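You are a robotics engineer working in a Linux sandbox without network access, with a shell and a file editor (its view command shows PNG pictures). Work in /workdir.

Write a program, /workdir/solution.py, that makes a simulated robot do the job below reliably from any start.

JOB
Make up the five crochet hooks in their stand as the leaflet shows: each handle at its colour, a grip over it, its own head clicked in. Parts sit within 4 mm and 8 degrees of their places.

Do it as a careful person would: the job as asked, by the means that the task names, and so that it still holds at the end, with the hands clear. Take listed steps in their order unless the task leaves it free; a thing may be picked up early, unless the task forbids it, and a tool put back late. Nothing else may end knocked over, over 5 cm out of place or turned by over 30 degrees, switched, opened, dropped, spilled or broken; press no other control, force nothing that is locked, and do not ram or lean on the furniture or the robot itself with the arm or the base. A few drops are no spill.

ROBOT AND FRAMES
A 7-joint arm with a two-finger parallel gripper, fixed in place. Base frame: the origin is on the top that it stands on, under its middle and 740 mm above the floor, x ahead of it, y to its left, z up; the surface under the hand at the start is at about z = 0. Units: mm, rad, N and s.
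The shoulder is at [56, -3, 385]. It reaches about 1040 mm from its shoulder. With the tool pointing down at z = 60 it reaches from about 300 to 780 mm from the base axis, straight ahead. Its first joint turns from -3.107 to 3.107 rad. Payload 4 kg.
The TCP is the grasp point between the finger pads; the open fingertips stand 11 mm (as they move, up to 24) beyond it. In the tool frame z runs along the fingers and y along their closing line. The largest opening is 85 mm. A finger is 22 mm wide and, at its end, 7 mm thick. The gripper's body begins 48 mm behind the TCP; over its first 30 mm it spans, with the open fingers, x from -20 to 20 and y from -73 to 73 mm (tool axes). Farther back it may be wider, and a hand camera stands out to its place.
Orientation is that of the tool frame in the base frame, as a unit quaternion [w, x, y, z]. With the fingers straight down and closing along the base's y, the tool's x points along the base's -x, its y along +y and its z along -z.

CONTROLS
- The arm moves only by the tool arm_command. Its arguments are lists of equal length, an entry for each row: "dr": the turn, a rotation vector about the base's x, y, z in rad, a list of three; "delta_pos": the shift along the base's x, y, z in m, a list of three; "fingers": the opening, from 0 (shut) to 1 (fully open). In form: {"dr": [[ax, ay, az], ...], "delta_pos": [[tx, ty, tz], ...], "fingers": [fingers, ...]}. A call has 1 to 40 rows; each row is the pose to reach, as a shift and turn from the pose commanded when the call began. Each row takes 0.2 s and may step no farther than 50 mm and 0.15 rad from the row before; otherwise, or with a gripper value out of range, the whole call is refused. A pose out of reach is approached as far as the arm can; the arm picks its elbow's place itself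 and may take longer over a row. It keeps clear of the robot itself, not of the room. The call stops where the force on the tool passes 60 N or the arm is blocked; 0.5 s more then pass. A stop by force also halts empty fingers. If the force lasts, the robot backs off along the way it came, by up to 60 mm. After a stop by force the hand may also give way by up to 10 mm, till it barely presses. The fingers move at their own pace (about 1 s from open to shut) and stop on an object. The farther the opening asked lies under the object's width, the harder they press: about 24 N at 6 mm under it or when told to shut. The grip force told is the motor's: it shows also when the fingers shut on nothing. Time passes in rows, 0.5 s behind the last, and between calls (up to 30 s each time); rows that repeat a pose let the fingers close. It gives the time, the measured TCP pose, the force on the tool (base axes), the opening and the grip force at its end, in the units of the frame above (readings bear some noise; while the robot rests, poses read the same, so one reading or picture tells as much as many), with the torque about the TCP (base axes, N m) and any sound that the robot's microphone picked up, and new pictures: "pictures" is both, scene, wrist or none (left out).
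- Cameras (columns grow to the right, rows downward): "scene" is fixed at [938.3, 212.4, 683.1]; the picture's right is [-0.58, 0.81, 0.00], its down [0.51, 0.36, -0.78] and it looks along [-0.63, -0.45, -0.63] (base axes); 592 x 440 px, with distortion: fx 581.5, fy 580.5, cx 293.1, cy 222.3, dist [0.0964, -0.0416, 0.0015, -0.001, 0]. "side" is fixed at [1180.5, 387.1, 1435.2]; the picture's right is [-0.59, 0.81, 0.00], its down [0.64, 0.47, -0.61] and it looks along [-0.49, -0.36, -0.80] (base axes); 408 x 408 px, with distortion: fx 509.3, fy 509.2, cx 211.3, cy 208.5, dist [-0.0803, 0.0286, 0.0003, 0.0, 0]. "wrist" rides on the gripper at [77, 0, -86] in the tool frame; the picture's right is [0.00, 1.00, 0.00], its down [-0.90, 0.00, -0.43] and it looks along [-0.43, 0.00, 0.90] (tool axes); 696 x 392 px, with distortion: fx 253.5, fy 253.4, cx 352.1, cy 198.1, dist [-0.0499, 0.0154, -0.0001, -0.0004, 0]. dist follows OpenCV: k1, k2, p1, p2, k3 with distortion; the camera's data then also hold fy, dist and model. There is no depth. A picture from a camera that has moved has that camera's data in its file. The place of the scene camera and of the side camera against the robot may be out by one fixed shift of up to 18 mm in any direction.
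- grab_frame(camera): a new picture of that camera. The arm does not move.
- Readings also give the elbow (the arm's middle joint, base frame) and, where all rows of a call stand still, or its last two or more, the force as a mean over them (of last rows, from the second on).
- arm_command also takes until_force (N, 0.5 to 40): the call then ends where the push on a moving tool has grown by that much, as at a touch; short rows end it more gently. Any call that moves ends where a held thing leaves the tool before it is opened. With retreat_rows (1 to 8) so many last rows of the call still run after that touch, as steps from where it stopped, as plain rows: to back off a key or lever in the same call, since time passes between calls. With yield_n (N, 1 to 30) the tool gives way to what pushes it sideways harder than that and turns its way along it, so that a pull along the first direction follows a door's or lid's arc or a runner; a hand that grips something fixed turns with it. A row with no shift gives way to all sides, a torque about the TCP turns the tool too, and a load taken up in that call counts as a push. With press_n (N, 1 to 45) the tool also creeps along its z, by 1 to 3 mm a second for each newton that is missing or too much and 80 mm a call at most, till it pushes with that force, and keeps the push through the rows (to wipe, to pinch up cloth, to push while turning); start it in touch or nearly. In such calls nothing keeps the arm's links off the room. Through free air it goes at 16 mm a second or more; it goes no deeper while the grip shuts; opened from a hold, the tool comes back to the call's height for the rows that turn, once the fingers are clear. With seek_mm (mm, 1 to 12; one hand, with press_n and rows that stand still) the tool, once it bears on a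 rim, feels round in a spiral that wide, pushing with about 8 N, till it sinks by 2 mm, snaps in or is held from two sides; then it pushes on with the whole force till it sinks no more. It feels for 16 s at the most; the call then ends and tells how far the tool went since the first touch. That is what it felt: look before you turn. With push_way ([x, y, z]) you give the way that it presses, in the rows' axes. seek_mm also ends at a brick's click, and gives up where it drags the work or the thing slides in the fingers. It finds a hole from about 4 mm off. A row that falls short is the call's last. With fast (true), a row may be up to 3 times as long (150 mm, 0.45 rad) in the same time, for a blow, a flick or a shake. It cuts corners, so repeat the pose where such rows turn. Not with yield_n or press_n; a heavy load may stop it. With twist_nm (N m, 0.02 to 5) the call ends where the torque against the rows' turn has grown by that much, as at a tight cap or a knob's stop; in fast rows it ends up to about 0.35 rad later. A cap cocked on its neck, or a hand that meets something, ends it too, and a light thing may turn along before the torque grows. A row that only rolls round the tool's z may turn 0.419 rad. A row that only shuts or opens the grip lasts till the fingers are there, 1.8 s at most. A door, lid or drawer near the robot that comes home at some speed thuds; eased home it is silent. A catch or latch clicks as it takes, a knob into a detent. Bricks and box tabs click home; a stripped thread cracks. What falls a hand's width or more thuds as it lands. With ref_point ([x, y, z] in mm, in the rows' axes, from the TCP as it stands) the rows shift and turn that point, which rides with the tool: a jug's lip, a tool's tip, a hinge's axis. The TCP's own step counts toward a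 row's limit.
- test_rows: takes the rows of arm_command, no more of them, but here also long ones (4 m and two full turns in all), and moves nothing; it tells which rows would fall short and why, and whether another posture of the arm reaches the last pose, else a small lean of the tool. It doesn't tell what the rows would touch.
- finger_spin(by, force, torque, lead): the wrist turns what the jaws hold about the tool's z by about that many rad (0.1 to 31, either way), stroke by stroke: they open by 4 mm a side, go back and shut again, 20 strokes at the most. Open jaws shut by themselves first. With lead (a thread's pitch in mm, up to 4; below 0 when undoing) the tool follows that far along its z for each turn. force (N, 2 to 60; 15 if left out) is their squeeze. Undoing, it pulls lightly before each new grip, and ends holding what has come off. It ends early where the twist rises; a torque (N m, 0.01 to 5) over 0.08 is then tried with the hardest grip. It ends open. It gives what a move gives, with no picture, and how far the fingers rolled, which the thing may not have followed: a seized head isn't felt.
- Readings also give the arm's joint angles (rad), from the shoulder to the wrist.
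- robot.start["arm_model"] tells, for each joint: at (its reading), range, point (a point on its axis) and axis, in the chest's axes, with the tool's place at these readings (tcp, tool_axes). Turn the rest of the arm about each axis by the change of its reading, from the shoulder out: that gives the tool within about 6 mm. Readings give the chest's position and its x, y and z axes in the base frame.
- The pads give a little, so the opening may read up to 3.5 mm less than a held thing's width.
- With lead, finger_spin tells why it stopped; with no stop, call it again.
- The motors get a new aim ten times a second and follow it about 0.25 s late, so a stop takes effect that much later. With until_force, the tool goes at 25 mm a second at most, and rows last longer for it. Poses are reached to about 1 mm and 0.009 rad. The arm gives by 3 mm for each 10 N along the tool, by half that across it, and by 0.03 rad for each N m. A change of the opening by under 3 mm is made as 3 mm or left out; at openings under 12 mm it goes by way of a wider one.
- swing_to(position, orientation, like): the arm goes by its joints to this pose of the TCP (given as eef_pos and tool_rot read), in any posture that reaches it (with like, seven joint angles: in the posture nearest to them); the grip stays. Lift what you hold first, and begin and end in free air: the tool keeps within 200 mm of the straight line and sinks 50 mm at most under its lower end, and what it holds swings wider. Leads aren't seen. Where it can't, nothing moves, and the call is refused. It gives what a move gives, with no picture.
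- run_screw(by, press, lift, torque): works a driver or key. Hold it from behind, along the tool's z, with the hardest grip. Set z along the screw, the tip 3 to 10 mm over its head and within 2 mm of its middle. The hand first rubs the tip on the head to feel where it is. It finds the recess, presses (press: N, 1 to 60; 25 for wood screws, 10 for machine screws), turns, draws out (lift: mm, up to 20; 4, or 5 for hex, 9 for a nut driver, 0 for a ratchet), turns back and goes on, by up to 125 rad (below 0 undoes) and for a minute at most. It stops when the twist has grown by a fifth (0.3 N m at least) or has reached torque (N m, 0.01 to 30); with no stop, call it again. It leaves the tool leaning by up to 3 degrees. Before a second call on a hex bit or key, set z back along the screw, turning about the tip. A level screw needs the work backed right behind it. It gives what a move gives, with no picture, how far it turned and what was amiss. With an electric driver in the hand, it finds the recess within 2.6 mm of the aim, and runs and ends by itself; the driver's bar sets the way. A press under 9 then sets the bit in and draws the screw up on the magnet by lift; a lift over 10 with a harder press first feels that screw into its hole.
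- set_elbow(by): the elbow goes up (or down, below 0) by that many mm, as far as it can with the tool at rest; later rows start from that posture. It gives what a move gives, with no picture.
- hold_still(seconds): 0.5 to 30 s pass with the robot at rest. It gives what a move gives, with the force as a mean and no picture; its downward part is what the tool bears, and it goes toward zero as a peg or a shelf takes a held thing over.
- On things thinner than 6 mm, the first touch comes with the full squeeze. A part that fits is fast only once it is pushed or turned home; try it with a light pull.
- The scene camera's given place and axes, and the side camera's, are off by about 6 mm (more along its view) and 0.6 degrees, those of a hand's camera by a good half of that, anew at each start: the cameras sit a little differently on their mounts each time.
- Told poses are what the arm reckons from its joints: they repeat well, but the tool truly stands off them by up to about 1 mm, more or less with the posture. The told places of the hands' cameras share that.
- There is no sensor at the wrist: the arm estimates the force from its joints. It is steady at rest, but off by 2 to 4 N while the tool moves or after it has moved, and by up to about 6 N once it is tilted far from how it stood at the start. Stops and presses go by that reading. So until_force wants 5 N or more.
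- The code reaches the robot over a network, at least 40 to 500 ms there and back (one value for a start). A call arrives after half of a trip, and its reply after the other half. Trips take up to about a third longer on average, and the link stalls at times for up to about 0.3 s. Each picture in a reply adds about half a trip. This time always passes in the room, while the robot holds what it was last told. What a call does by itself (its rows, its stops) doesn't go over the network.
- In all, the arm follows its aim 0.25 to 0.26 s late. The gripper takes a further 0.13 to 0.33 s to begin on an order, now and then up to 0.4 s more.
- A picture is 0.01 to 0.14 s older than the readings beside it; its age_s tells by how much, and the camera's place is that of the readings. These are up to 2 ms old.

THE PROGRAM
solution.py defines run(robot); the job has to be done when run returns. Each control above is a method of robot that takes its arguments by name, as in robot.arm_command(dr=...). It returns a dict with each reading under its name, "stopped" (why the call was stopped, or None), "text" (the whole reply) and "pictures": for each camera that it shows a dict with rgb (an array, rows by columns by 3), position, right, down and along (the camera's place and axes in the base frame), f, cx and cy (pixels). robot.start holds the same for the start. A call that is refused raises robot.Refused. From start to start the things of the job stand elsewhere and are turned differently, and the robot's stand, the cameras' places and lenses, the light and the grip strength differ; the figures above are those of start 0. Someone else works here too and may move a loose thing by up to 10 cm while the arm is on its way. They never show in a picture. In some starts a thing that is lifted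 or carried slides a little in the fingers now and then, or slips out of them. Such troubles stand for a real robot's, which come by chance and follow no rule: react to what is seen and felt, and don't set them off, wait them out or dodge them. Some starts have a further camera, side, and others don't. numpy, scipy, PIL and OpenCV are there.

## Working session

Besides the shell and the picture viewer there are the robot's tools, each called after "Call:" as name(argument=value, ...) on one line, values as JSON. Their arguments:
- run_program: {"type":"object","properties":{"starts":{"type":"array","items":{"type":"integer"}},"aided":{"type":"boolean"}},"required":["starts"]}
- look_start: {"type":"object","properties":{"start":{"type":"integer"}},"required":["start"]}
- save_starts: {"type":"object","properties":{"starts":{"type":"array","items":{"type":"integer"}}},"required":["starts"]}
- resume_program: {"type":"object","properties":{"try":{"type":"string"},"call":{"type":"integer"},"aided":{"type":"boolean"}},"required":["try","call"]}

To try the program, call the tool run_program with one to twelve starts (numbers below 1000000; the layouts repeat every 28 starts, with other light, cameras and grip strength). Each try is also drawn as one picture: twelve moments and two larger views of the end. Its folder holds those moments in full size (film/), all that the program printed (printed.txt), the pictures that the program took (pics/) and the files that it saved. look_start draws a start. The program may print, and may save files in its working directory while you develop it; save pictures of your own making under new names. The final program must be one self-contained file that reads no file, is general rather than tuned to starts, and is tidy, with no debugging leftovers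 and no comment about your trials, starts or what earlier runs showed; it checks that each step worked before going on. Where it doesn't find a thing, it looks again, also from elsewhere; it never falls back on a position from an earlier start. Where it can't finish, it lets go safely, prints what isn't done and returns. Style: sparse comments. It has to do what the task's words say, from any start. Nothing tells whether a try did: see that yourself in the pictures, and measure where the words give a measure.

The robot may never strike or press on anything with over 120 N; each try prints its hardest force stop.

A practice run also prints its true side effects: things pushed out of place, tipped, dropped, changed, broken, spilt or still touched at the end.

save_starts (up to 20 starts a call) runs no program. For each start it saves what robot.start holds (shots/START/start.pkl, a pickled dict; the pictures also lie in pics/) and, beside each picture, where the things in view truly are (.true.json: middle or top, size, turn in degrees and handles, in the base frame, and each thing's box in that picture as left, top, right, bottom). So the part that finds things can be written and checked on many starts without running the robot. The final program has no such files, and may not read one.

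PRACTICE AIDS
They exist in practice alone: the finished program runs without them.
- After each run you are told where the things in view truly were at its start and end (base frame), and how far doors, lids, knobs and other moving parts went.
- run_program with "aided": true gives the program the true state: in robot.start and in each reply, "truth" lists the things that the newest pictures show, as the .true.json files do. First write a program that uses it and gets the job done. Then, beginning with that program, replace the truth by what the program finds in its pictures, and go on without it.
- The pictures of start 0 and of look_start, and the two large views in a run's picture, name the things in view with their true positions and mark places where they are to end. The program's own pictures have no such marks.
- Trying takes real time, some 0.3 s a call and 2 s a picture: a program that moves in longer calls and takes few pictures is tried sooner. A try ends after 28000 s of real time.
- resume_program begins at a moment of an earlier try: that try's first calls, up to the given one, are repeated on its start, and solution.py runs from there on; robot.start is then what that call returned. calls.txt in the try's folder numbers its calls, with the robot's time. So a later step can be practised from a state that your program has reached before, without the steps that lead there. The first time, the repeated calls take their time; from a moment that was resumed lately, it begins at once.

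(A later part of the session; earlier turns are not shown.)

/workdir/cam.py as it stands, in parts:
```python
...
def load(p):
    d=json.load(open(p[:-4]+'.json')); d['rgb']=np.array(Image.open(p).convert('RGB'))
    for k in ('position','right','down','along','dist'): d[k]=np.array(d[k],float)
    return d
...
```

View /workdir/start0/pics/000_scene.png

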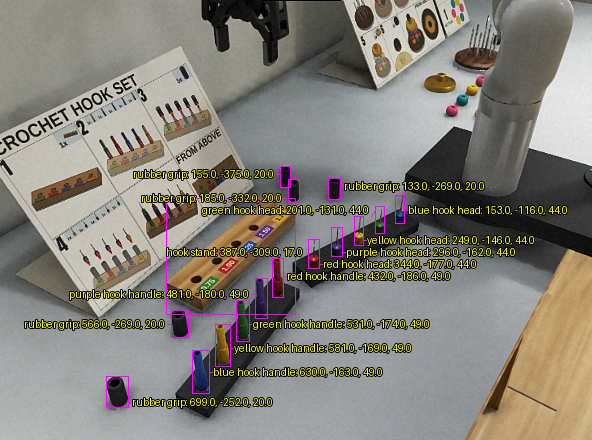

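```bash
cd /workdir && cat > ds.py <<'E'
import pickle,numpy as np,glob
from PIL import Image,ImageDraw
def ds(s):
    f=sorted(glob.glob(f'/workdir/runs/*_start{s}/shots.pkl'))[-1]
    return pickle.load(open(f,'rb'))
def sheet(ims,out,cols=3,scale=1.0,labels=None):
    ims=[Image.fromarray(np.clip(i,0,255).astype(np.uint8)) if not isinstance(i,Image.Image) else i for i in ims]
    if scale!=1: ims=[i.resize((int(i.width*scale),int(i.height*scale)),Image.LANCZOS) for i in ims]
    w=max(i.width for i in ims);h=max(i.height for i in ims)
    M=Image.new('RGB',(w*cols,h*((len(ims)+cols-1)//cols)))
    for k,im in enumerate(ims):
        if labels: ImageDraw.Draw(im).text((3,3),str(labels[k]),fill=(255,0,0),font_size=14)
        M.paste(im,((k%cols)*w,(k//cols)*h))
    M.save(out)
E
python3 -c "
from ds import *
d=ds(0)
sheet([s['pic']['rgb'] for s in d['shots']],'v/a.png',3,0.8,[s['tag'] for s in d['shots']])
for t in d['truth']: print(t)
"
```

```text
{'name': 'hook stand', 'centre': [387.0, -309.0, 17.0], 'size': [270.0, 72.0, 34.0], 'yaw': -177.0, 'tilt': 0, 'foot_top_z': [0.0, 34.0]}
{'name': 'green hook handle', 'centre': [531.0, -174.0, 49.0], 'size': [16.0, 16.0, 86.0], 'yaw': -173.0, 'tilt': 0, 'foot_top_z': [6.0, 92.0]}
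{'name': 'rubber grip', 'centre': [699.0, -252.0, 20.0], 'size': [21.0, 20.0, 39.0], 'yaw': -168.0, 'tilt': 0, 'foot_top_z': [0.0, 39.0]}
{'name': 'red hook handle', 'centre': [432.0, -186.0, 49.0], 'size': [16.0, 16.0, 86.0], 'yaw': -173.0, 'tilt': 0, 'foot_top_z': [6.0, 92.0]}
{'name': 'rubber grip', 'centre': [566.0, -269.0, 20.0], 'size': [21.0, 20.0, 39.0], 'yaw': 18.0, 'tilt': 0, 'foot_top_z': [0.0, 39.0]}
{'name': 'blue hook handle', 'centre': [630.0, -163.0, 49.0], 'size': [16.0, 16.0, 86.0], 'yaw': -173.0, 'tilt': 0, 'foot_top_z': [6.0, 92.0]}
{'name': 'rubber grip', 'centre': [185.0, -332.0, 20.0], 'size': [21.0, 20.0, 39.0], 'yaw': 68.0, 'tilt': 0, 'foot_top_z': [0.0, 39.0]}
{'name': 'purple hook handle', 'centre': [481.0, -180.0, 49.0], 'size': [16.0, 16.0, 86.0], 'yaw': -173.0, 'tilt': 0, 'foot_top_z': [6.0, 92.0]}
{'name': 'rubber grip', 'centre': [133.0, -269.0, 20.0], 'size': [21.0, 20.0, 39.0], 'yaw': 156.0, 'tilt': 0, 'foot_top_z': [0.0, 39.0]}
{'name': 'yellow hook handle', 'centre': [581.0, -169.0, 49.0], 'size': [16.0, 16.0, 86.0], 'yaw': -173.0, 'tilt': 0, 'foot_top_z': [6.0, 92.0]}
{'name': 'rubber grip', 'centre': [155.0, -375.0, 20.0], 'size': [21.0, 20.0, 39.0], 'yaw': 159.0, 'tilt': 0, 'foot_top_z': [0.0, 39.0]}
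{'name': 'green hook head', 'centre': [201.0, -131.0, 44.0], 'size': [16.0, 16.0, 68.0], 'yaw': 162.0, 'tilt': 0, 'foot_top_z': [10.0, 78.0]}
{'name': 'red hook head', 'centre': [344.0, -177.0, 44.0], 'size': [16.0, 16.0, 68.0], 'yaw': 162.0, 'tilt': 0, 'foot_top_z': [10.0, 78.0]}
{'name': 'blue hook head', 'centre': [153.0, -116.0, 44.0], 'size': [16.0, 16.0, 68.0], 'yaw': 162.0, 'tilt': 0, 'foot_top_z': [10.0, 78.0]}
{'name': 'purple hook head', 'centre': [296.0, -162.0, 44.0], 'size': [16.0, 16.0, 68.0], 'yaw': 162.0, 'tilt': 0, 'foot_top_z': [10.0, 78.0]}
{'name': 'yellow hook head', 'centre': [249.0, -146.0, 44.0], 'size': [16.0, 16.0, 68.0], 'yaw': 162.0, 'tilt': 0, 'foot_top_z': [10.0, 78.0]}
```

View /workdir/v/a.png

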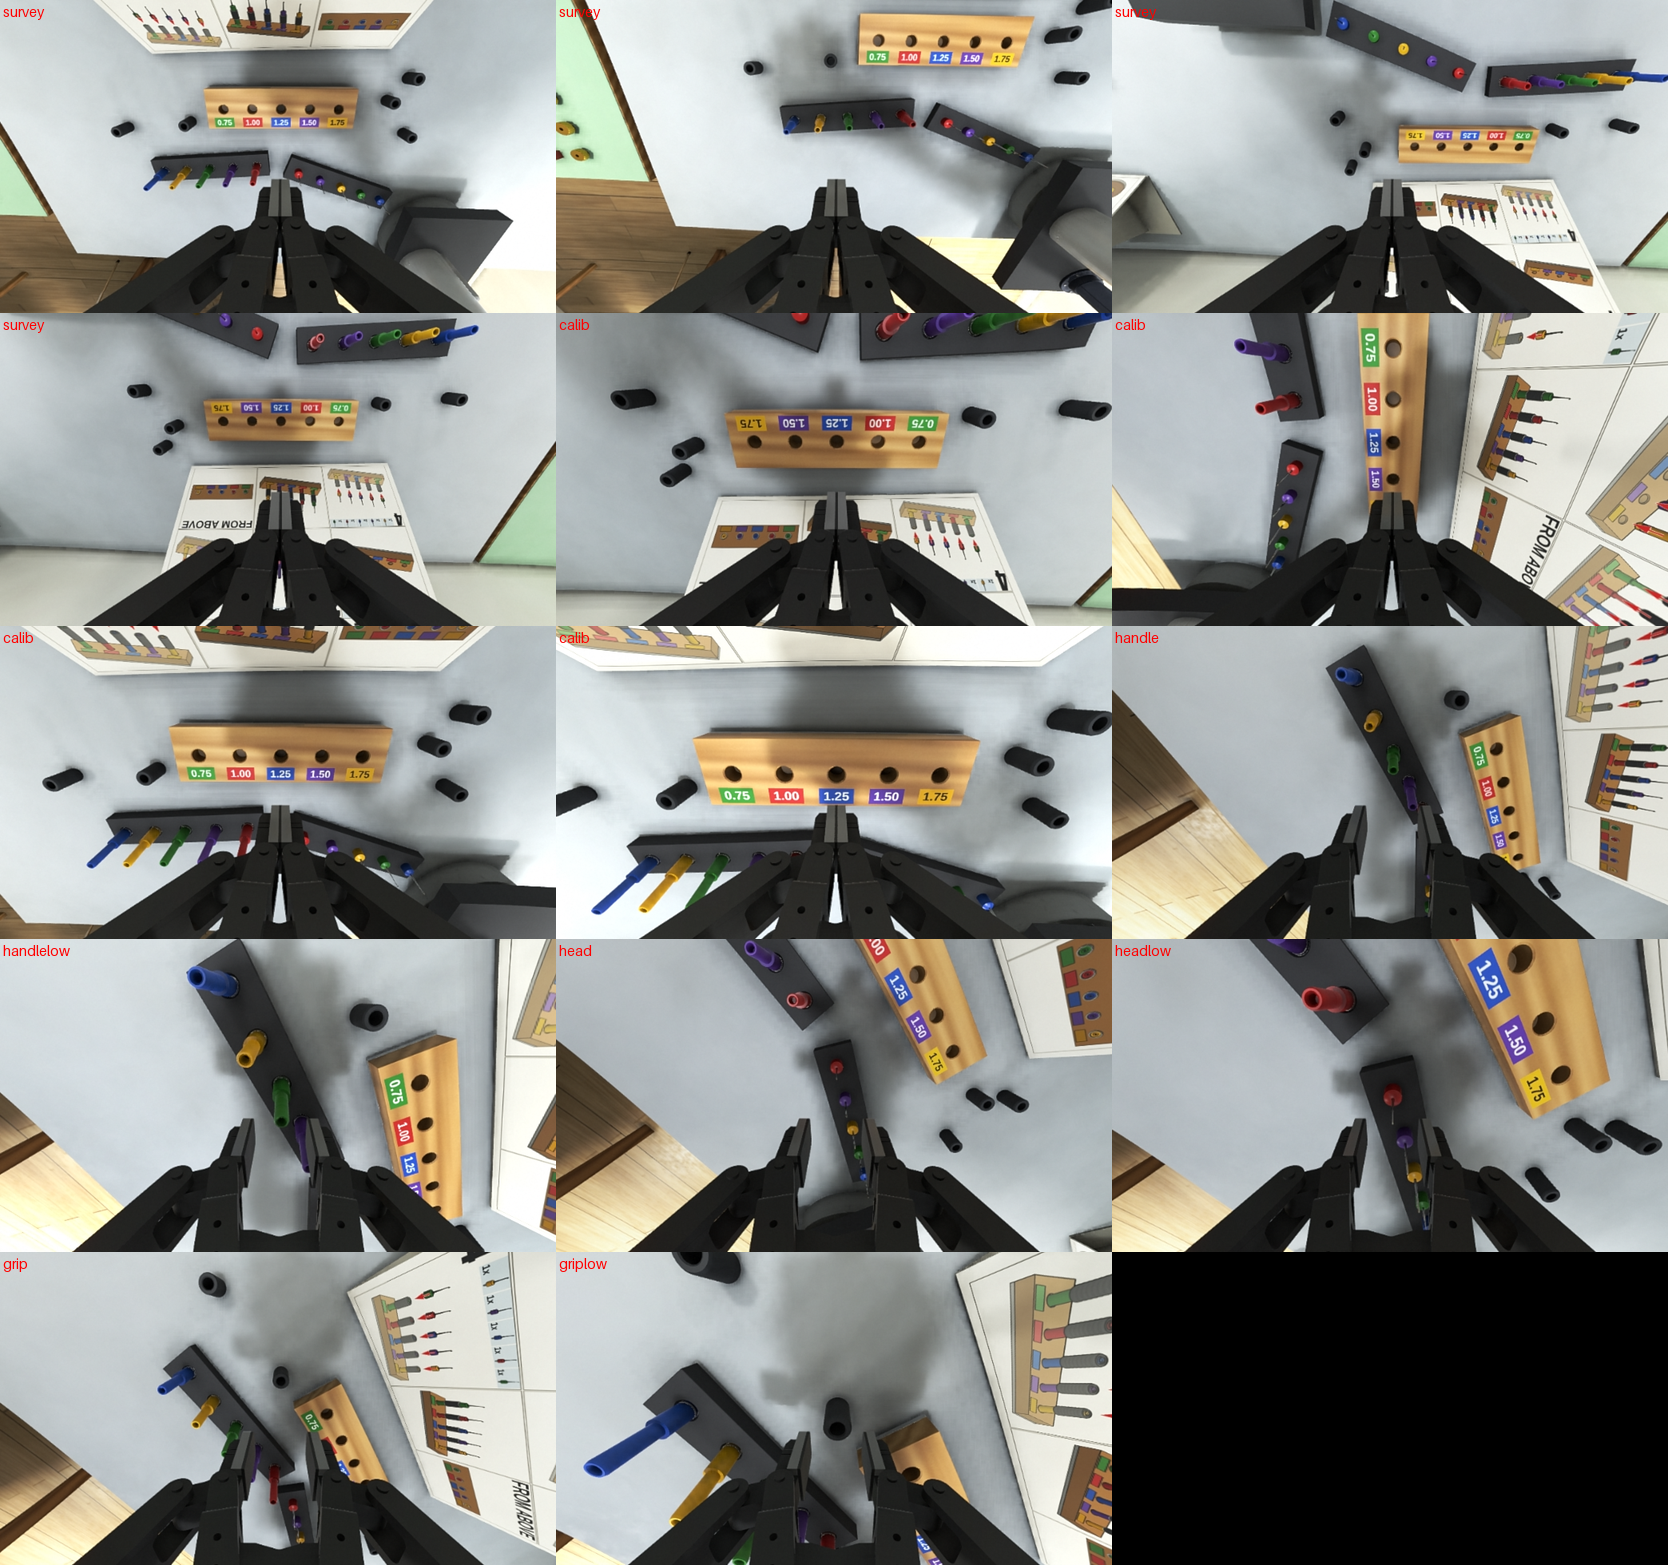

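Call:
run_program(starts=[13,19,20,21,22,23,14,8], aided=true)

```text
start 13: the program ran to its end; ended at 69 s after 30 calls; force stops 0; side effects: none; picture: runs/009_start13/film.png
truly, at the start (base frame, mm): hook stand middle [232.0, -473.0, 17.0], turned 138.0 degrees; green hook handle middle [444.0, -489.0, 49.0], turned 121.0 degrees; rubber grip middle [328.0, -742.0, 20.0], turned -90.0 degrees; red hook handle middle [391.0, -403.0, 49.0], turned 121.0 degrees; rubber grip middle [407.0, -610.0, 20.0], turned 69.0 degrees; blue hook handle middle [496.0, -574.0, 49.0], turned 121.0 degrees; rubber grip middle [98.0, -339.0, 20.0], turned -173.0 degrees; purple hook handle middle [417.0, -446.0, 49.0], turned 121.0 degrees; rubber grip middle [-23.0, -403.0, 20.0], turned -44.0 degrees; yellow hook handle middle [470.0, -531.0, 49.0], turned 121.0 degrees; rubber grip middle [-86.0, -442.0, 20.0], turned -79.0 degrees; green hook head middle [202.0, -238.0, 44.0], turned 142.0 degrees; red hook head middle [321.0, -330.0, 44.0], turned 142.0 degrees; blue hook head middle [162.0, -208.0, 44.0], turned 142.0 degrees; purple hook head middle [281.0, -299.0, 44.0], turned 142.0 degrees; yellow hook head middle [242.0, -269.0, 44.0], turned 142.0 degrees
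truly, at the end (base frame, mm): hook stand middle [232.0, -473.0, 17.0], turned 138.0 degrees; green hook handle middle [444.0, -489.0, 49.0], turned 121.0 degrees; rubber grip middle [328.0, -742.0, 20.0], turned -90.0 degrees; red hook handle middle [391.0, -403.0, 49.0], turned 121.0 degrees; rubber grip middle [407.0, -610.0, 20.0], turned 69.0 degrees; blue hook handle middle [496.0, -574.0, 49.0], turned 121.0 degrees; rubber grip middle [98.0, -339.0, 20.0], turned -173.0 degrees; purple hook handle middle [417.0, -446.0, 49.0], turned 121.0 degrees; rubber grip middle [-23.0, -403.0, 20.0], turned -44.0 degrees; yellow hook handle middle [470.0, -531.0, 49.0], turned 121.0 degrees; rubber grip middle [-86.0, -442.0, 20.0], turned -79.0 degrees; green hook head middle [202.0, -238.0, 44.0], turned 142.0 degrees; red hook head middle [321.0, -330.0, 44.0], turned 142.0 degrees; blue hook head middle [162.0, -208.0, 44.0], turned 142.0 degrees; purple hook head middle [281.0, -299.0, 44.0], turned 142.0 degrees; yellow hook head middle [242.0, -269.0, 44.0], turned 142.0 degrees

start 19: the program ran to its end; ended at 65 s after 30 calls; force stops 0; side effects: none; picture: runs/009_start19/film.png
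truly, at the start (base frame, mm): hook stand middle [176.0, -477.0, 17.0], turned 156.0 degrees; green hook handle middle [381.0, -490.0, 49.0], turned 135.0 degrees; rubber grip middle [327.0, -685.0, 20.0], turned 5.0 degrees; red hook handle middle [311.0, -419.0, 49.0], turned 135.0 degrees; rubber grip middle [330.0, -584.0, 20.0], turned -148.0 degrees; blue hook handle middle [452.0, -562.0, 49.0], turned 135.0 degrees; rubber grip middle [2.0, -359.0, 20.0], turned -130.0 degrees; purple hook handle middle [346.0, -455.0, 49.0], turned 135.0 degrees; rubber grip middle [25.0, -316.0, 20.0], turned -75.0 degrees; yellow hook handle middle [416.0, -526.0, 49.0], turned 135.0 degrees; rubber grip middle [-69.0, -352.0, 20.0], turned 101.0 degrees; green hook head middle [191.0, -216.0, 44.0], turned 122.0 degrees; red hook head middle [270.0, -343.0, 44.0], turned 122.0 degrees; blue hook head middle [164.0, -174.0, 44.0], turned 122.0 degrees; purple hook head middle [244.0, -301.0, 44.0], turned 122.0 degrees; yellow hook head middle [217.0, -259.0, 44.0], turned 122.0 degrees
truly, at the end (base frame, mm): hook stand middle [176.0, -477.0, 17.0], turned 156.0 degrees; green hook handle middle [381.0, -490.0, 49.0], turned 135.0 degrees; rubber grip middle [327.0, -685.0, 20.0], turned 5.0 degrees; red hook handle middle [311.0, -419.0, 49.0], turned 135.0 degrees; rubber grip middle [330.0, -584.0, 20.0], turned -148.0 degrees; blue hook handle middle [452.0, -562.0, 49.0], turned 135.0 degrees; rubber grip middle [2.0, -359.0, 20.0], turned -130.0 degrees; purple hook handle middle [346.0, -455.0, 49.0], turned 135.0 degrees; rubber grip middle [25.0, -316.0, 20.0], turned -75.0 degrees; yellow hook handle middle [416.0, -526.0, 49.0], turned 135.0 degrees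; rubber grip middle [-69.0, -352.0, 20.0], turned 101.0 degrees; green hook head middle [191.0, -216.0, 44.0], turned 122.0 degrees; red hook head middle [270.0, -343.0, 44.0], turned 122.0 degrees; blue hook head middle [164.0, -174.0, 44.0], turned 122.0 degrees; purple hook head middle [244.0, -301.0, 44.0], turned 122.0 degrees; yellow hook head middle [217.0, -259.0, 44.0], turned 122.0 degrees

start 20: the program ran to its end; ended at 67 s after 30 calls; force stops 0; side effects: none; picture: runs/009_start20/film.png
truly, at the start (base frame, mm): hook stand middle [192.0, -485.0, 17.0], turned 157.0 degrees; green hook handle middle [386.0, -485.0, 49.0], turned 137.0 degrees; rubber grip middle [423.0, -663.0, 20.0], turned 27.0 degrees; red hook handle middle [313.0, -416.0, 49.0], turned 137.0 degrees; rubber grip middle [362.0, -583.0, 20.0], turned -135.0 degrees; blue hook handle middle [459.0, -553.0, 49.0], turned 137.0 degrees; rubber grip middle [66.0, -308.0, 20.0], turned 81.0 degrees; purple hook handle middle [349.0, -451.0, 49.0], turned 137.0 degrees; rubber grip middle [15.0, -288.0, 20.0], turned 114.0 degrees; yellow hook handle middle [422.0, -519.0, 49.0], turned 137.0 degrees; rubber grip middle [-22.0, -361.0, 20.0], turned 96.0 degrees; green hook head middle [167.0, -229.0, 44.0], turned 131.0 degrees; red hook head middle [265.0, -343.0, 44.0], turned 131.0 degrees; blue hook head middle [135.0, -191.0, 44.0], turned 131.0 degrees; purple hook head middle [232.0, -305.0, 44.0], turned 131.0 degrees; yellow hook head middle [200.0, -267.0, 44.0], turned 131.0 degrees
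truly, at the end (base frame, mm): hook stand middle [192.0, -485.0, 17.0], turned 157.0 degrees; green hook handle middle [386.0, -485.0, 49.0], turned 137.0 degrees; rubber grip middle [423.0, -663.0, 20.0], turned 27.0 degrees; red hook handle middle [313.0, -416.0, 49.0], turned 137.0 degrees; rubber grip middle [362.0, -583.0, 20.0], turned -135.0 degrees; blue hook handle middle [459.0, -553.0, 49.0], turned 137.0 degrees; rubber grip middle [66.0, -308.0, 20.0], turned 81.0 degrees; purple hook handle middle [349.0, -451.0, 49.0], turned 137.0 degrees; rubber grip middle [15.0, -288.0, 20.0], turned 114.0 degrees; yellow hook handle middle [422.0, -519.0, 49.0], turned 137.0 degrees; rubber grip middle [-22.0, -361.0, 20.0], turned 96.0 degrees; green hook head middle [167.0, -229.0, 44.0], turned 131.0 degrees; red hook head middle [265.0, -343.0, 44.0], turned 131.0 degrees; blue hook head middle [135.0, -191.0, 44.0], turned 131.0 degrees; purple hook head middle [232.0, -305.0, 44.0], turned 131.0 degrees; yellow hook head middle [200.0, -267.0, 44.0], turned 131.0 degrees

start 21: the program ran to its end; ended at 62 s after 30 calls; force stops 0; side effects: none; picture: runs/009_start21/film.png
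truly, at the start (base frame, mm): hook stand middle [133.0, -557.0, 17.0], turned -57.0 degrees; green hook handle middle [341.0, -536.0, 49.0], turned 117.0 degrees; rubber grip middle [168.0, -763.0, 20.0], turned 74.0 degrees; red hook handle middle [296.0, -447.0, 49.0], turned 117.0 degrees; rubber grip middle [234.0, -696.0, 20.0], turned -42.0 degrees; blue hook handle middle [386.0, -625.0, 49.0], turned 117.0 degrees; rubber grip middle [-8.0, -454.0, 20.0], turned -178.0 degrees; purple hook handle middle [318.0, -492.0, 49.0], turned 117.0 degrees; rubber grip middle [-36.0, -484.0, 20.0], turned -139.0 degrees; yellow hook handle middle [364.0, -581.0, 49.0], turned 117.0 degrees; rubber grip middle [16.0, -397.0, 20.0], turned -161.0 degrees; green hook head middle [126.0, -290.0, 44.0], turned 153.0 degrees; red hook head middle [260.0, -358.0, 44.0], turned 153.0 degrees; blue hook head middle [81.0, -268.0, 44.0], turned 153.0 degrees; purple hook head middle [215.0, -335.0, 44.0], turned 153.0 degrees; yellow hook head middle [171.0, -313.0, 44.0], turned 153.0 degrees
truly, at the end (base frame, mm): hook stand middle [133.0, -557.0, 17.0], turned -57.0 degrees; green hook handle middle [341.0, -536.0, 49.0], turned 117.0 degrees; rubber grip middle [168.0, -763.0, 20.0], turned 74.0 degrees; red hook handle middle [296.0, -447.0, 49.0], turned 117.0 degrees; rubber grip middle [234.0, -696.0, 20.0], turned -42.0 degrees; blue hook handle middle [386.0, -625.0, 49.0], turned 117.0 degrees; rubber grip middle [-8.0, -454.0, 20.0], turned -178.0 degrees; purple hook handle middle [318.0, -492.0, 49.0], turned 117.0 degrees; rubber grip middle [4.0, -557.0, 10.0], turned -146.0 degrees; yellow hook handle middle [364.0, -581.0, 49.0], turned 117.0 degrees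; rubber grip middle [16.0, -397.0, 20.0], turned -161.0 degrees; green hook head middle [126.0, -290.0, 44.0], turned 153.0 degrees; red hook head middle [260.0, -358.0, 44.0], turned 153.0 degrees; blue hook head middle [81.0, -268.0, 44.0], turned 153.0 degrees; purple hook head middle [215.0, -335.0, 44.0], turned 153.0 degrees; yellow hook head middle [171.0, -313.0, 44.0], turned 153.0 degrees

start 22: the program ran to its end; ended at 66 s after 30 calls; force stops 0; side effects: none; picture: runs/009_start22/film.png
truly, at the start (base frame, mm): hook stand middle [174.0, -470.0, 17.0], turned 127.0 degrees; green hook handle middle [346.0, -300.0, 49.0], turned 130.0 degrees; rubber grip middle [451.0, -572.0, 20.0], turned 94.0 degrees; red hook handle middle [281.0, -224.0, 49.0], turned 130.0 degrees; rubber grip middle [362.0, -445.0, 20.0], turned 155.0 degrees; blue hook handle middle [410.0, -377.0, 49.0], turned 130.0 degrees; rubber grip middle [0.0, -352.0, 20.0], turned -136.0 degrees; purple hook handle middle [313.0, -262.0, 49.0], turned 130.0 degrees; rubber grip middle [-13.0, -277.0, 20.0], turned 118.0 degrees; yellow hook handle middle [378.0, -339.0, 49.0], turned 130.0 degrees; rubber grip middle [-66.0, -197.0, 20.0], turned 111.0 degrees; green hook head middle [95.0, -218.0, 44.0], turned 133.0 degrees; red hook head middle [197.0, -328.0, 44.0], turned 133.0 degrees; blue hook head middle [61.0, -182.0, 44.0], turned 133.0 degrees; purple hook head middle [163.0, -291.0, 44.0], turned 133.0 degrees; yellow hook head middle [129.0, -255.0, 44.0], turned 133.0 degrees
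truly, at the end (base frame, mm): hook stand middle [174.0, -470.0, 17.0], turned 127.0 degrees; green hook handle middle [346.0, -300.0, 49.0], turned 130.0 degrees; rubber grip middle [451.0, -572.0, 20.0], turned 94.0 degrees; red hook handle middle [281.0, -224.0, 49.0], turned 130.0 degrees; rubber grip middle [362.0, -445.0, 20.0], turned 155.0 degrees; blue hook handle middle [410.0, -377.0, 49.0], turned 130.0 degrees; rubber grip middle [0.0, -352.0, 20.0], turned -136.0 degrees; purple hook handle middle [313.0, -262.0, 49.0], turned 130.0 degrees; rubber grip middle [-13.0, -277.0, 20.0], turned 118.0 degrees; yellow hook handle middle [378.0, -339.0, 49.0], turned 130.0 degrees; rubber grip middle [-66.0, -197.0, 20.0], turned 111.0 degrees; green hook head middle [95.0, -218.0, 44.0], turned 133.0 degrees; red hook head middle [197.0, -328.0, 44.0], turned 133.0 degrees; blue hook head middle [61.0, -182.0, 44.0], turned 133.0 degrees; purple hook head middle [163.0, -291.0, 44.0], turned 133.0 degrees; yellow hook head middle [129.0, -255.0, 44.0], turned 133.0 degrees

start 23: the program ran to its end; ended at 74 s after 30 calls; force stops 0; side effects: none; picture: runs/009_start23/film.png
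truly, at the start (base frame, mm): hook stand middle [443.0, -193.0, 17.0], turned 164.0 degrees; green hook handle middle [569.0, -28.0, 49.0], turned 177.0 degrees; rubber grip middle [619.0, -112.0, 20.0], turned 105.0 degrees; red hook handle middle [469.0, -23.0, 49.0], turned 177.0 degrees; rubber grip middle [639.0, -177.0, 20.0], turned 146.0 degrees; blue hook handle middle [669.0, -32.0, 49.0], turned 177.0 degrees; rubber grip middle [213.0, -252.0, 20.0], turned 133.0 degrees; purple hook handle middle [519.0, -25.0, 49.0], turned 177.0 degrees; rubber grip middle [227.0, -185.0, 20.0], turned -12.0 degrees; yellow hook handle middle [619.0, -30.0, 49.0], turned 177.0 degrees; rubber grip middle [175.0, -314.0, 20.0], turned -124.0 degrees; green hook head middle [248.0, -29.0, 44.0], turned -170.0 degrees; red hook head middle [395.0, -3.0, 44.0], turned -170.0 degrees; blue hook head middle [199.0, -38.0, 44.0], turned -170.0 degrees; purple hook head middle [346.0, -12.0, 44.0], turned -170.0 degrees; yellow hook head middle [297.0, -20.0, 44.0], turned -170.0 degrees
truly, at the end (base frame, mm): hook stand middle [443.0, -193.0, 17.0], turned 164.0 degrees; green hook handle middle [569.0, -28.0, 49.0], turned 177.0 degrees; rubber grip middle [619.0, -112.0, 20.0], turned 105.0 degrees; red hook handle middle [469.0, -23.0, 49.0], turned 177.0 degrees; rubber grip middle [639.0, -177.0, 20.0], turned 146.0 degrees; blue hook handle middle [669.0, -32.0, 49.0], turned 177.0 degrees; rubber grip middle [213.0, -252.0, 20.0], turned 133.0 degrees; purple hook handle middle [519.0, -25.0, 49.0], turned 177.0 degrees; rubber grip middle [227.0, -185.0, 20.0], turned -12.0 degrees; yellow hook handle middle [619.0, -30.0, 49.0], turned 177.0 degrees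; rubber grip middle [175.0, -314.0, 20.0], turned -124.0 degrees; green hook head middle [248.0, -29.0, 44.0], turned -170.0 degrees; red hook head middle [395.0, -3.0, 44.0], turned -170.0 degrees; blue hook head middle [199.0, -38.0, 44.0], turned -170.0 degrees; purple hook head middle [346.0, -12.0, 44.0], turned -170.0 degrees; yellow hook head middle [297.0, -20.0, 44.0], turned -170.0 degrees

start 14: the program ran to its end; ended at 67 s after 30 calls; force stops 0; side effects: none; picture: runs/009_start14/film.png
truly, at the start (base frame, mm): hook stand middle [375.0, -360.0, 17.0], turned -170.0 degrees; green hook handle middle [430.0, -125.0, 49.0], turned -171.0 degrees; rubber grip middle [620.0, -254.0, 20.0], turned 102.0 degrees; red hook handle middle [331.0, -140.0, 49.0], turned -171.0 degrees; rubber grip middle [496.0, -464.0, 20.0], turned -106.0 degrees; blue hook handle middle [529.0, -110.0, 49.0], turned -171.0 degrees; rubber grip middle [237.0, -468.0, 20.0], turned -143.0 degrees; purple hook handle middle [380.0, -132.0, 49.0], turned -171.0 degrees; rubber grip middle [116.0, -446.0, 20.0], turned 163.0 degrees; yellow hook handle middle [479.0, -118.0, 49.0], turned -171.0 degrees; rubber grip middle [13.0, -337.0, 20.0], turned -177.0 degrees; green hook head middle [185.0, -239.0, 44.0], turned -174.0 degrees; red hook head middle [334.0, -223.0, 44.0], turned -174.0 degrees; blue hook head middle [135.0, -244.0, 44.0], turned -174.0 degrees; purple hook head middle [285.0, -228.0, 44.0], turned -174.0 degrees; yellow hook head middle [235.0, -234.0, 44.0], turned -174.0 degrees
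truly, at the end (base frame, mm): hook stand middle [375.0, -360.0, 17.0], turned -170.0 degrees; green hook handle middle [430.0, -125.0, 49.0], turned -171.0 degrees; rubber grip middle [620.0, -254.0, 20.0], turned 102.0 degrees; red hook handle middle [331.0, -140.0, 49.0], turned -171.0 degrees; rubber grip middle [496.0, -464.0, 20.0], turned -106.0 degrees; blue hook handle middle [529.0, -110.0, 49.0], turned -171.0 degrees; rubber grip middle [237.0, -468.0, 20.0], turned -143.0 degrees; purple hook handle middle [380.0, -132.0, 49.0], turned -171.0 degrees; rubber grip middle [116.0, -446.0, 20.0], turned 163.0 degrees; yellow hook handle middle [479.0, -118.0, 49.0], turned -171.0 degrees; rubber grip middle [13.0, -337.0, 20.0], turned -177.0 degrees; green hook head middle [185.0, -239.0, 44.0], turned -174.0 degrees; red hook head middle [334.0, -223.0, 44.0], turned -174.0 degrees; blue hook head middle [135.0, -244.0, 44.0], turned -174.0 degrees; purple hook head middle [285.0, -228.0, 44.0], turned -174.0 degrees; yellow hook head middle [235.0, -234.0, 44.0], turned -174.0 degrees

start 8: the program ran to its end; ended at 72 s after 30 calls; force stops 0; side effects: none; picture: runs/009_start8/film.png
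truly, at the start (base frame, mm): hook stand middle [667.0, -312.0, 17.0], turned -5.0 degrees; green hook handle middle [735.0, -97.0, 49.0], turned -178.0 degrees; rubber grip middle [962.0, -346.0, 20.0], turned -95.0 degrees; red hook handle middle [635.0, -100.0, 49.0], turned -178.0 degrees; rubber grip middle [909.0, -240.0, 20.0], turned 38.0 degrees; blue hook handle middle [835.0, -94.0, 49.0], turned -178.0 degrees; rubber grip middle [403.0, -262.0, 20.0], turned 169.0 degrees; purple hook handle middle [685.0, -98.0, 49.0], turned -178.0 degrees; rubber grip middle [388.0, -416.0, 20.0], turned -162.0 degrees; yellow hook handle middle [785.0, -96.0, 49.0], turned -178.0 degrees; rubber grip middle [461.0, -278.0, 20.0], turned -149.0 degrees; green hook head middle [450.0, -185.0, 44.0], turned -176.0 degrees; red hook head middle [600.0, -173.0, 44.0], turned -176.0 degrees; blue hook head middle [400.0, -188.0, 44.0], turned -176.0 degrees; purple hook head middle [550.0, -177.0, 44.0], turned -176.0 degrees; yellow hook head middle [500.0, -181.0, 44.0], turned -176.0 degrees
truly, at the end (base frame, mm): hook stand middle [667.0, -312.0, 17.0], turned -5.0 degrees; green hook handle middle [735.0, -97.0, 49.0], turned -178.0 degrees; rubber grip middle [962.0, -346.0, 20.0], turned -95.0 degrees; red hook handle middle [635.0, -100.0, 49.0], turned -178.0 degrees; rubber grip middle [909.0, -240.0, 20.0], turned 38.0 degrees; blue hook handle middle [835.0, -94.0, 49.0], turned -178.0 degrees; rubber grip middle [403.0, -262.0, 20.0], turned 169.0 degrees; purple hook handle middle [685.0, -98.0, 49.0], turned -178.0 degrees; rubber grip middle [388.0, -416.0, 20.0], turned -162.0 degrees; yellow hook handle middle [785.0, -96.0, 49.0], turned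 -178.0 degrees; rubber grip middle [461.0, -278.0, 20.0], turned -149.0 degrees; green hook head middle [450.0, -185.0, 44.0], turned -176.0 degrees; red hook head middle [600.0, -173.0, 44.0], turned -176.0 degrees; blue hook head middle [400.0, -188.0, 44.0], turned -176.0 degrees; purple hook head middle [550.0, -177.0, 44.0], turned -176.0 degrees; yellow hook head middle [500.0, -181.0, 44.0], turned -176.0 degrees
```

```bash
cd /workdir && python3 -c "
from ds import *
d=ds(21)
sheet([s['pic']['rgb'] for s in d['shots']][:9],'v/a.png',3,0.8,[s['tag'] for s in d['shots']])
for t in d['truth']: 
    if 'grip' in t['name']: print(t)
ims=[ds(s)['shots'][0]['pic']['rgb'] for s in (3,6,10,13,19,20,22,23,14,8)]
sheet(ims,'v/b.png',3,0.8,[3,6,10,13,19,20,22,23,14,8])
"
```

```text
{'name': 'rubber grip', 'centre': [168.0, -763.0, 20.0], 'size': [21.0, 20.0, 39.0], 'yaw': 74.0, 'tilt': 0, 'foot_top_z': [0.0, 39.0]}
{'name': 'rubber grip', 'centre': [234.0, -696.0, 20.0], 'size': [21.0, 20.0, 39.0], 'yaw': -42.0, 'tilt': 0, 'foot_top_z': [0.0, 39.0]}
{'name': 'rubber grip', 'centre': [-8.0, -454.0, 20.0], 'size': [21.0, 20.0, 39.0], 'yaw': -178.0, 'tilt': 0, 'foot_top_z': [0.0, 39.0]}
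{'name': 'rubber grip', 'centre': [-36.0, -484.0, 20.0], 'size': [21.0, 20.0, 39.0], 'yaw': -139.0, 'tilt': 0, 'foot_top_z': [0.0, 39.0]}
{'name': 'rubber grip', 'centre': [16.0, -397.0, 20.0], 'size': [21.0, 20.0, 39.0], 'yaw': -161.0, 'tilt': 0, 'foot_top_z': [0.0, 39.0]}
```

View /workdir/v/a.png

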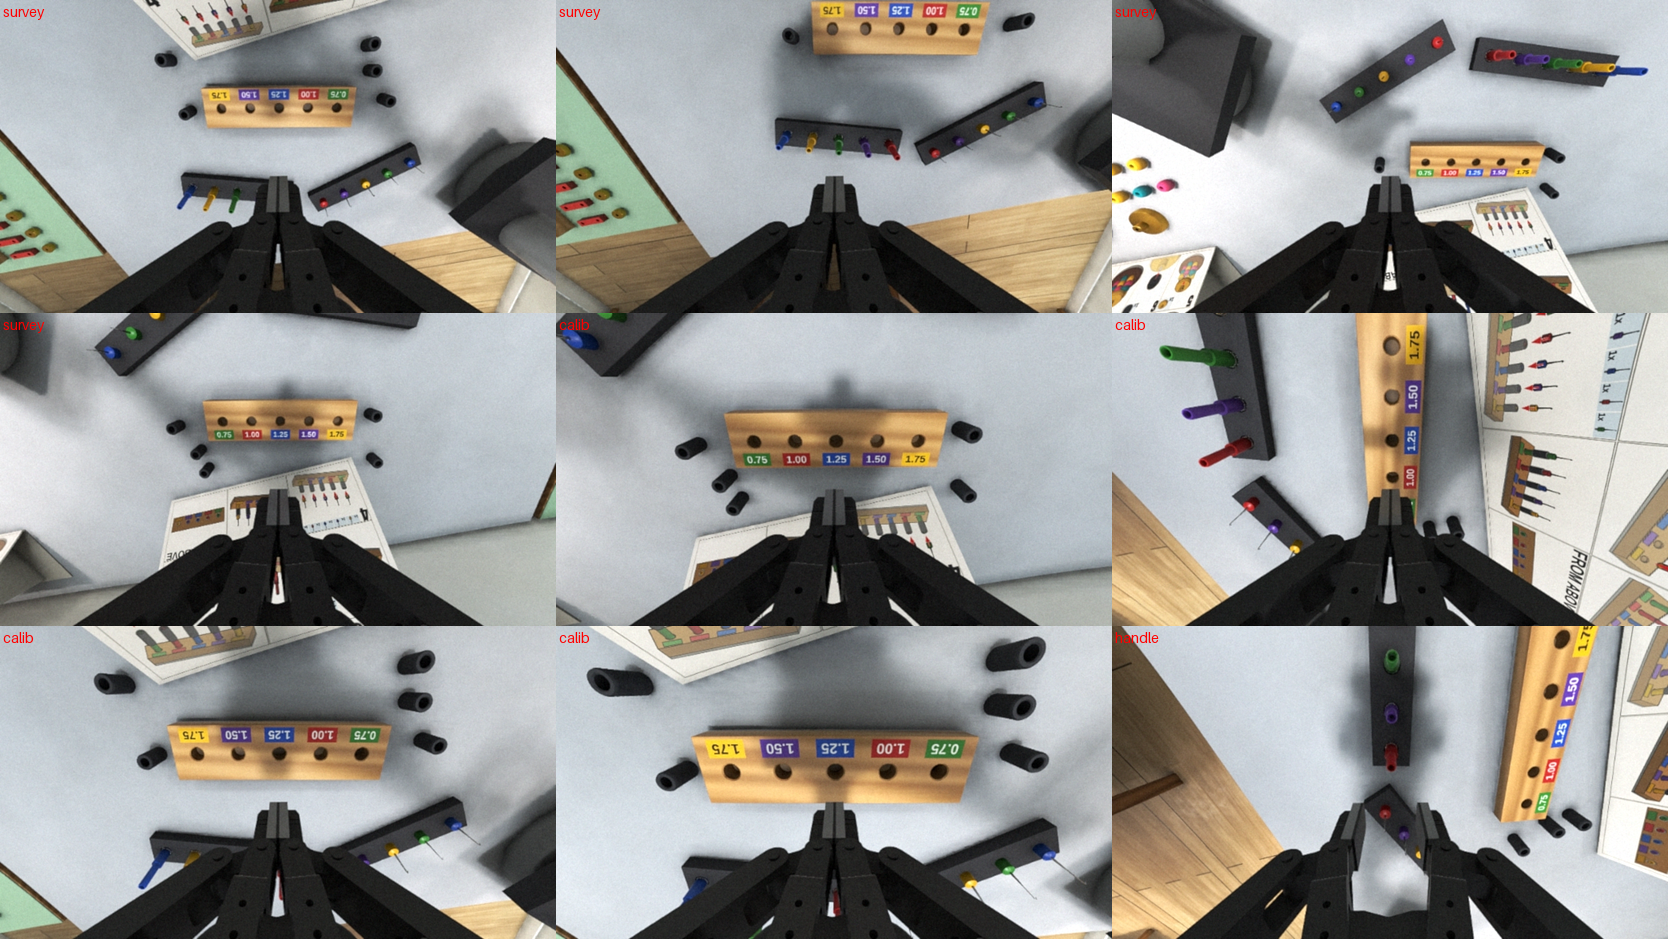

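View /workdir/v/b.png

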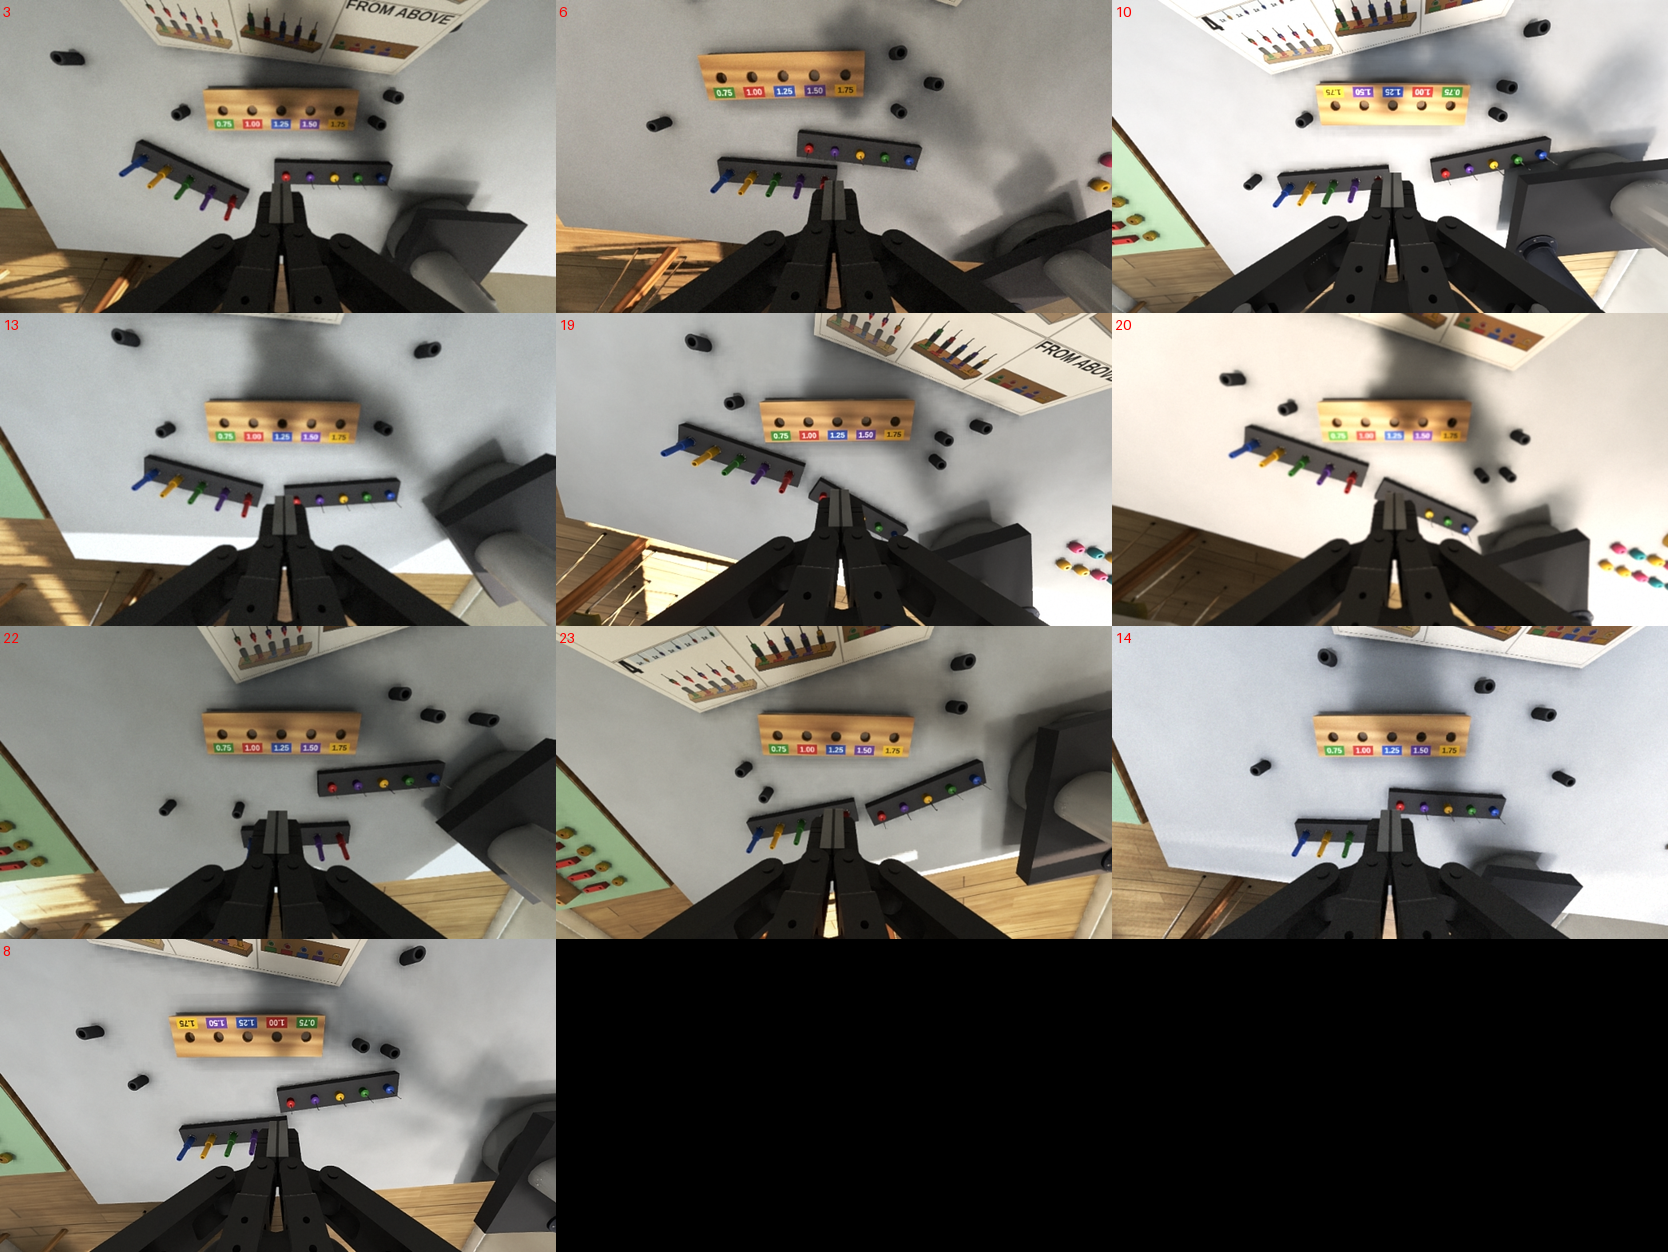

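```bash
cd /workdir && python3 -c "
from ds import *
d=ds(21)
sheet([s['pic']['rgb'] for s in d['shots']][9:],'v/a.png',3,0.8,[s['tag'] for s in d['shots']][9:])
"; tail -12 runs/009_start21/log.txt | cut -c1-230
```

```text
   . 43.2 move [ 133. -557.  200.]  -> [132.6, -556.9, 199.7]  F [0.9, -1.0, -0.8] gap 34.0  q [-1.44  0.79  0.02  1.36 -0.02  0.99 -1.1 ]
   . 47.2 swing [ 296. -447.  200.] [-1.09  0.68 -0.    1.59 -0.    0.87  0.  ] -> [295.8, -446.4, 200.0]  F [-0.3, -1.5, 1.1] gap 34.0  q [-1.08  0.68  0.    1.59  0.    0.87  0.  ]
   . 48.3 move [ 296. -447.  200.]  -> [295.7, -446.6, 199.9]  F [-0.3, -1.5, 1.1] gap 34.0  q [-1.08  0.68  0.    1.59  0.    0.87 -0.  ]
   . 49.7 move [ 296. -447.  125.]  -> [295.4, -446.7, 124.9]  F [0.9, 0.5, 0.1] gap 34.0  q [-1.08  0.81  0.    1.64 -0.    0.7   0.01]
   . 50.7 move [ 296. -447.  200.]  -> [296.3, -446.9, 200.2]  F [0.1, -0.2, -0.4] gap 34.0  q [-1.08  0.68  0.01  1.59 -0.01  0.87  0.01]
   . 52.3 swing [ 260. -358.  200.] [-1.06  0.52 -0.    1.93  0.    0.7   0.  ] -> [259.8, -357.7, 200.1]  F [1.3, -2.2, 0.0] gap 34.0  q [-1.06  0.52  0.01  1.93 -0.    0.7   0.01]
   . 53.5 move [ 260. -358.  200.]  -> [260.2, -358.0, 200.1]  F [1.2, -2.1, 0.2] gap 34.0  q [-1.06  0.52  0.01  1.92 -0.    0.7   0.01]
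   . 55.0 move [ 260. -358.  110.]  -> [259.9, -357.9, 109.8]  F [0.0, 0.0, 0.7] gap 34.0  q [-1.06  0.71  0.01  1.98 -0.02  0.45  0.02]
   . 56.4 move [ 260. -358.  200.]  -> [259.8, -357.9, 200.2]  F [0.0, -0.4, -1.2] gap 34.0  q [-1.05  0.52  0.02  1.93 -0.01  0.7   0.02]
   . 59.0 swing [ -36. -484.  200.] [-1.77  0.66 -0.    1.63 -0.    0.85  0.  ] -> [-36.3, -484.6, 199.9]  F [1.9, 0.4, -0.3] gap 34.0  q [-1.78  0.66 -0.01  1.64  0.    0.84 -0.  ]
   . 60.1 move [ -36. -484.  200.]  -> [-35.9, -484.3, 200.1]  F [1.8, 0.3, -0.3] gap 34.0  q [-1.78  0.66 -0.01  1.64  0.    0.84 -0.  ]
   . 61.9 move [ -36. -484.   80.]  -> [-36.0, -483.8, 79.9]  F [-0.4, -0.4, 0.7] gap 34.0  q [-1.77  0.87  0.    1.7  -0.01  0.56  0.01]
```

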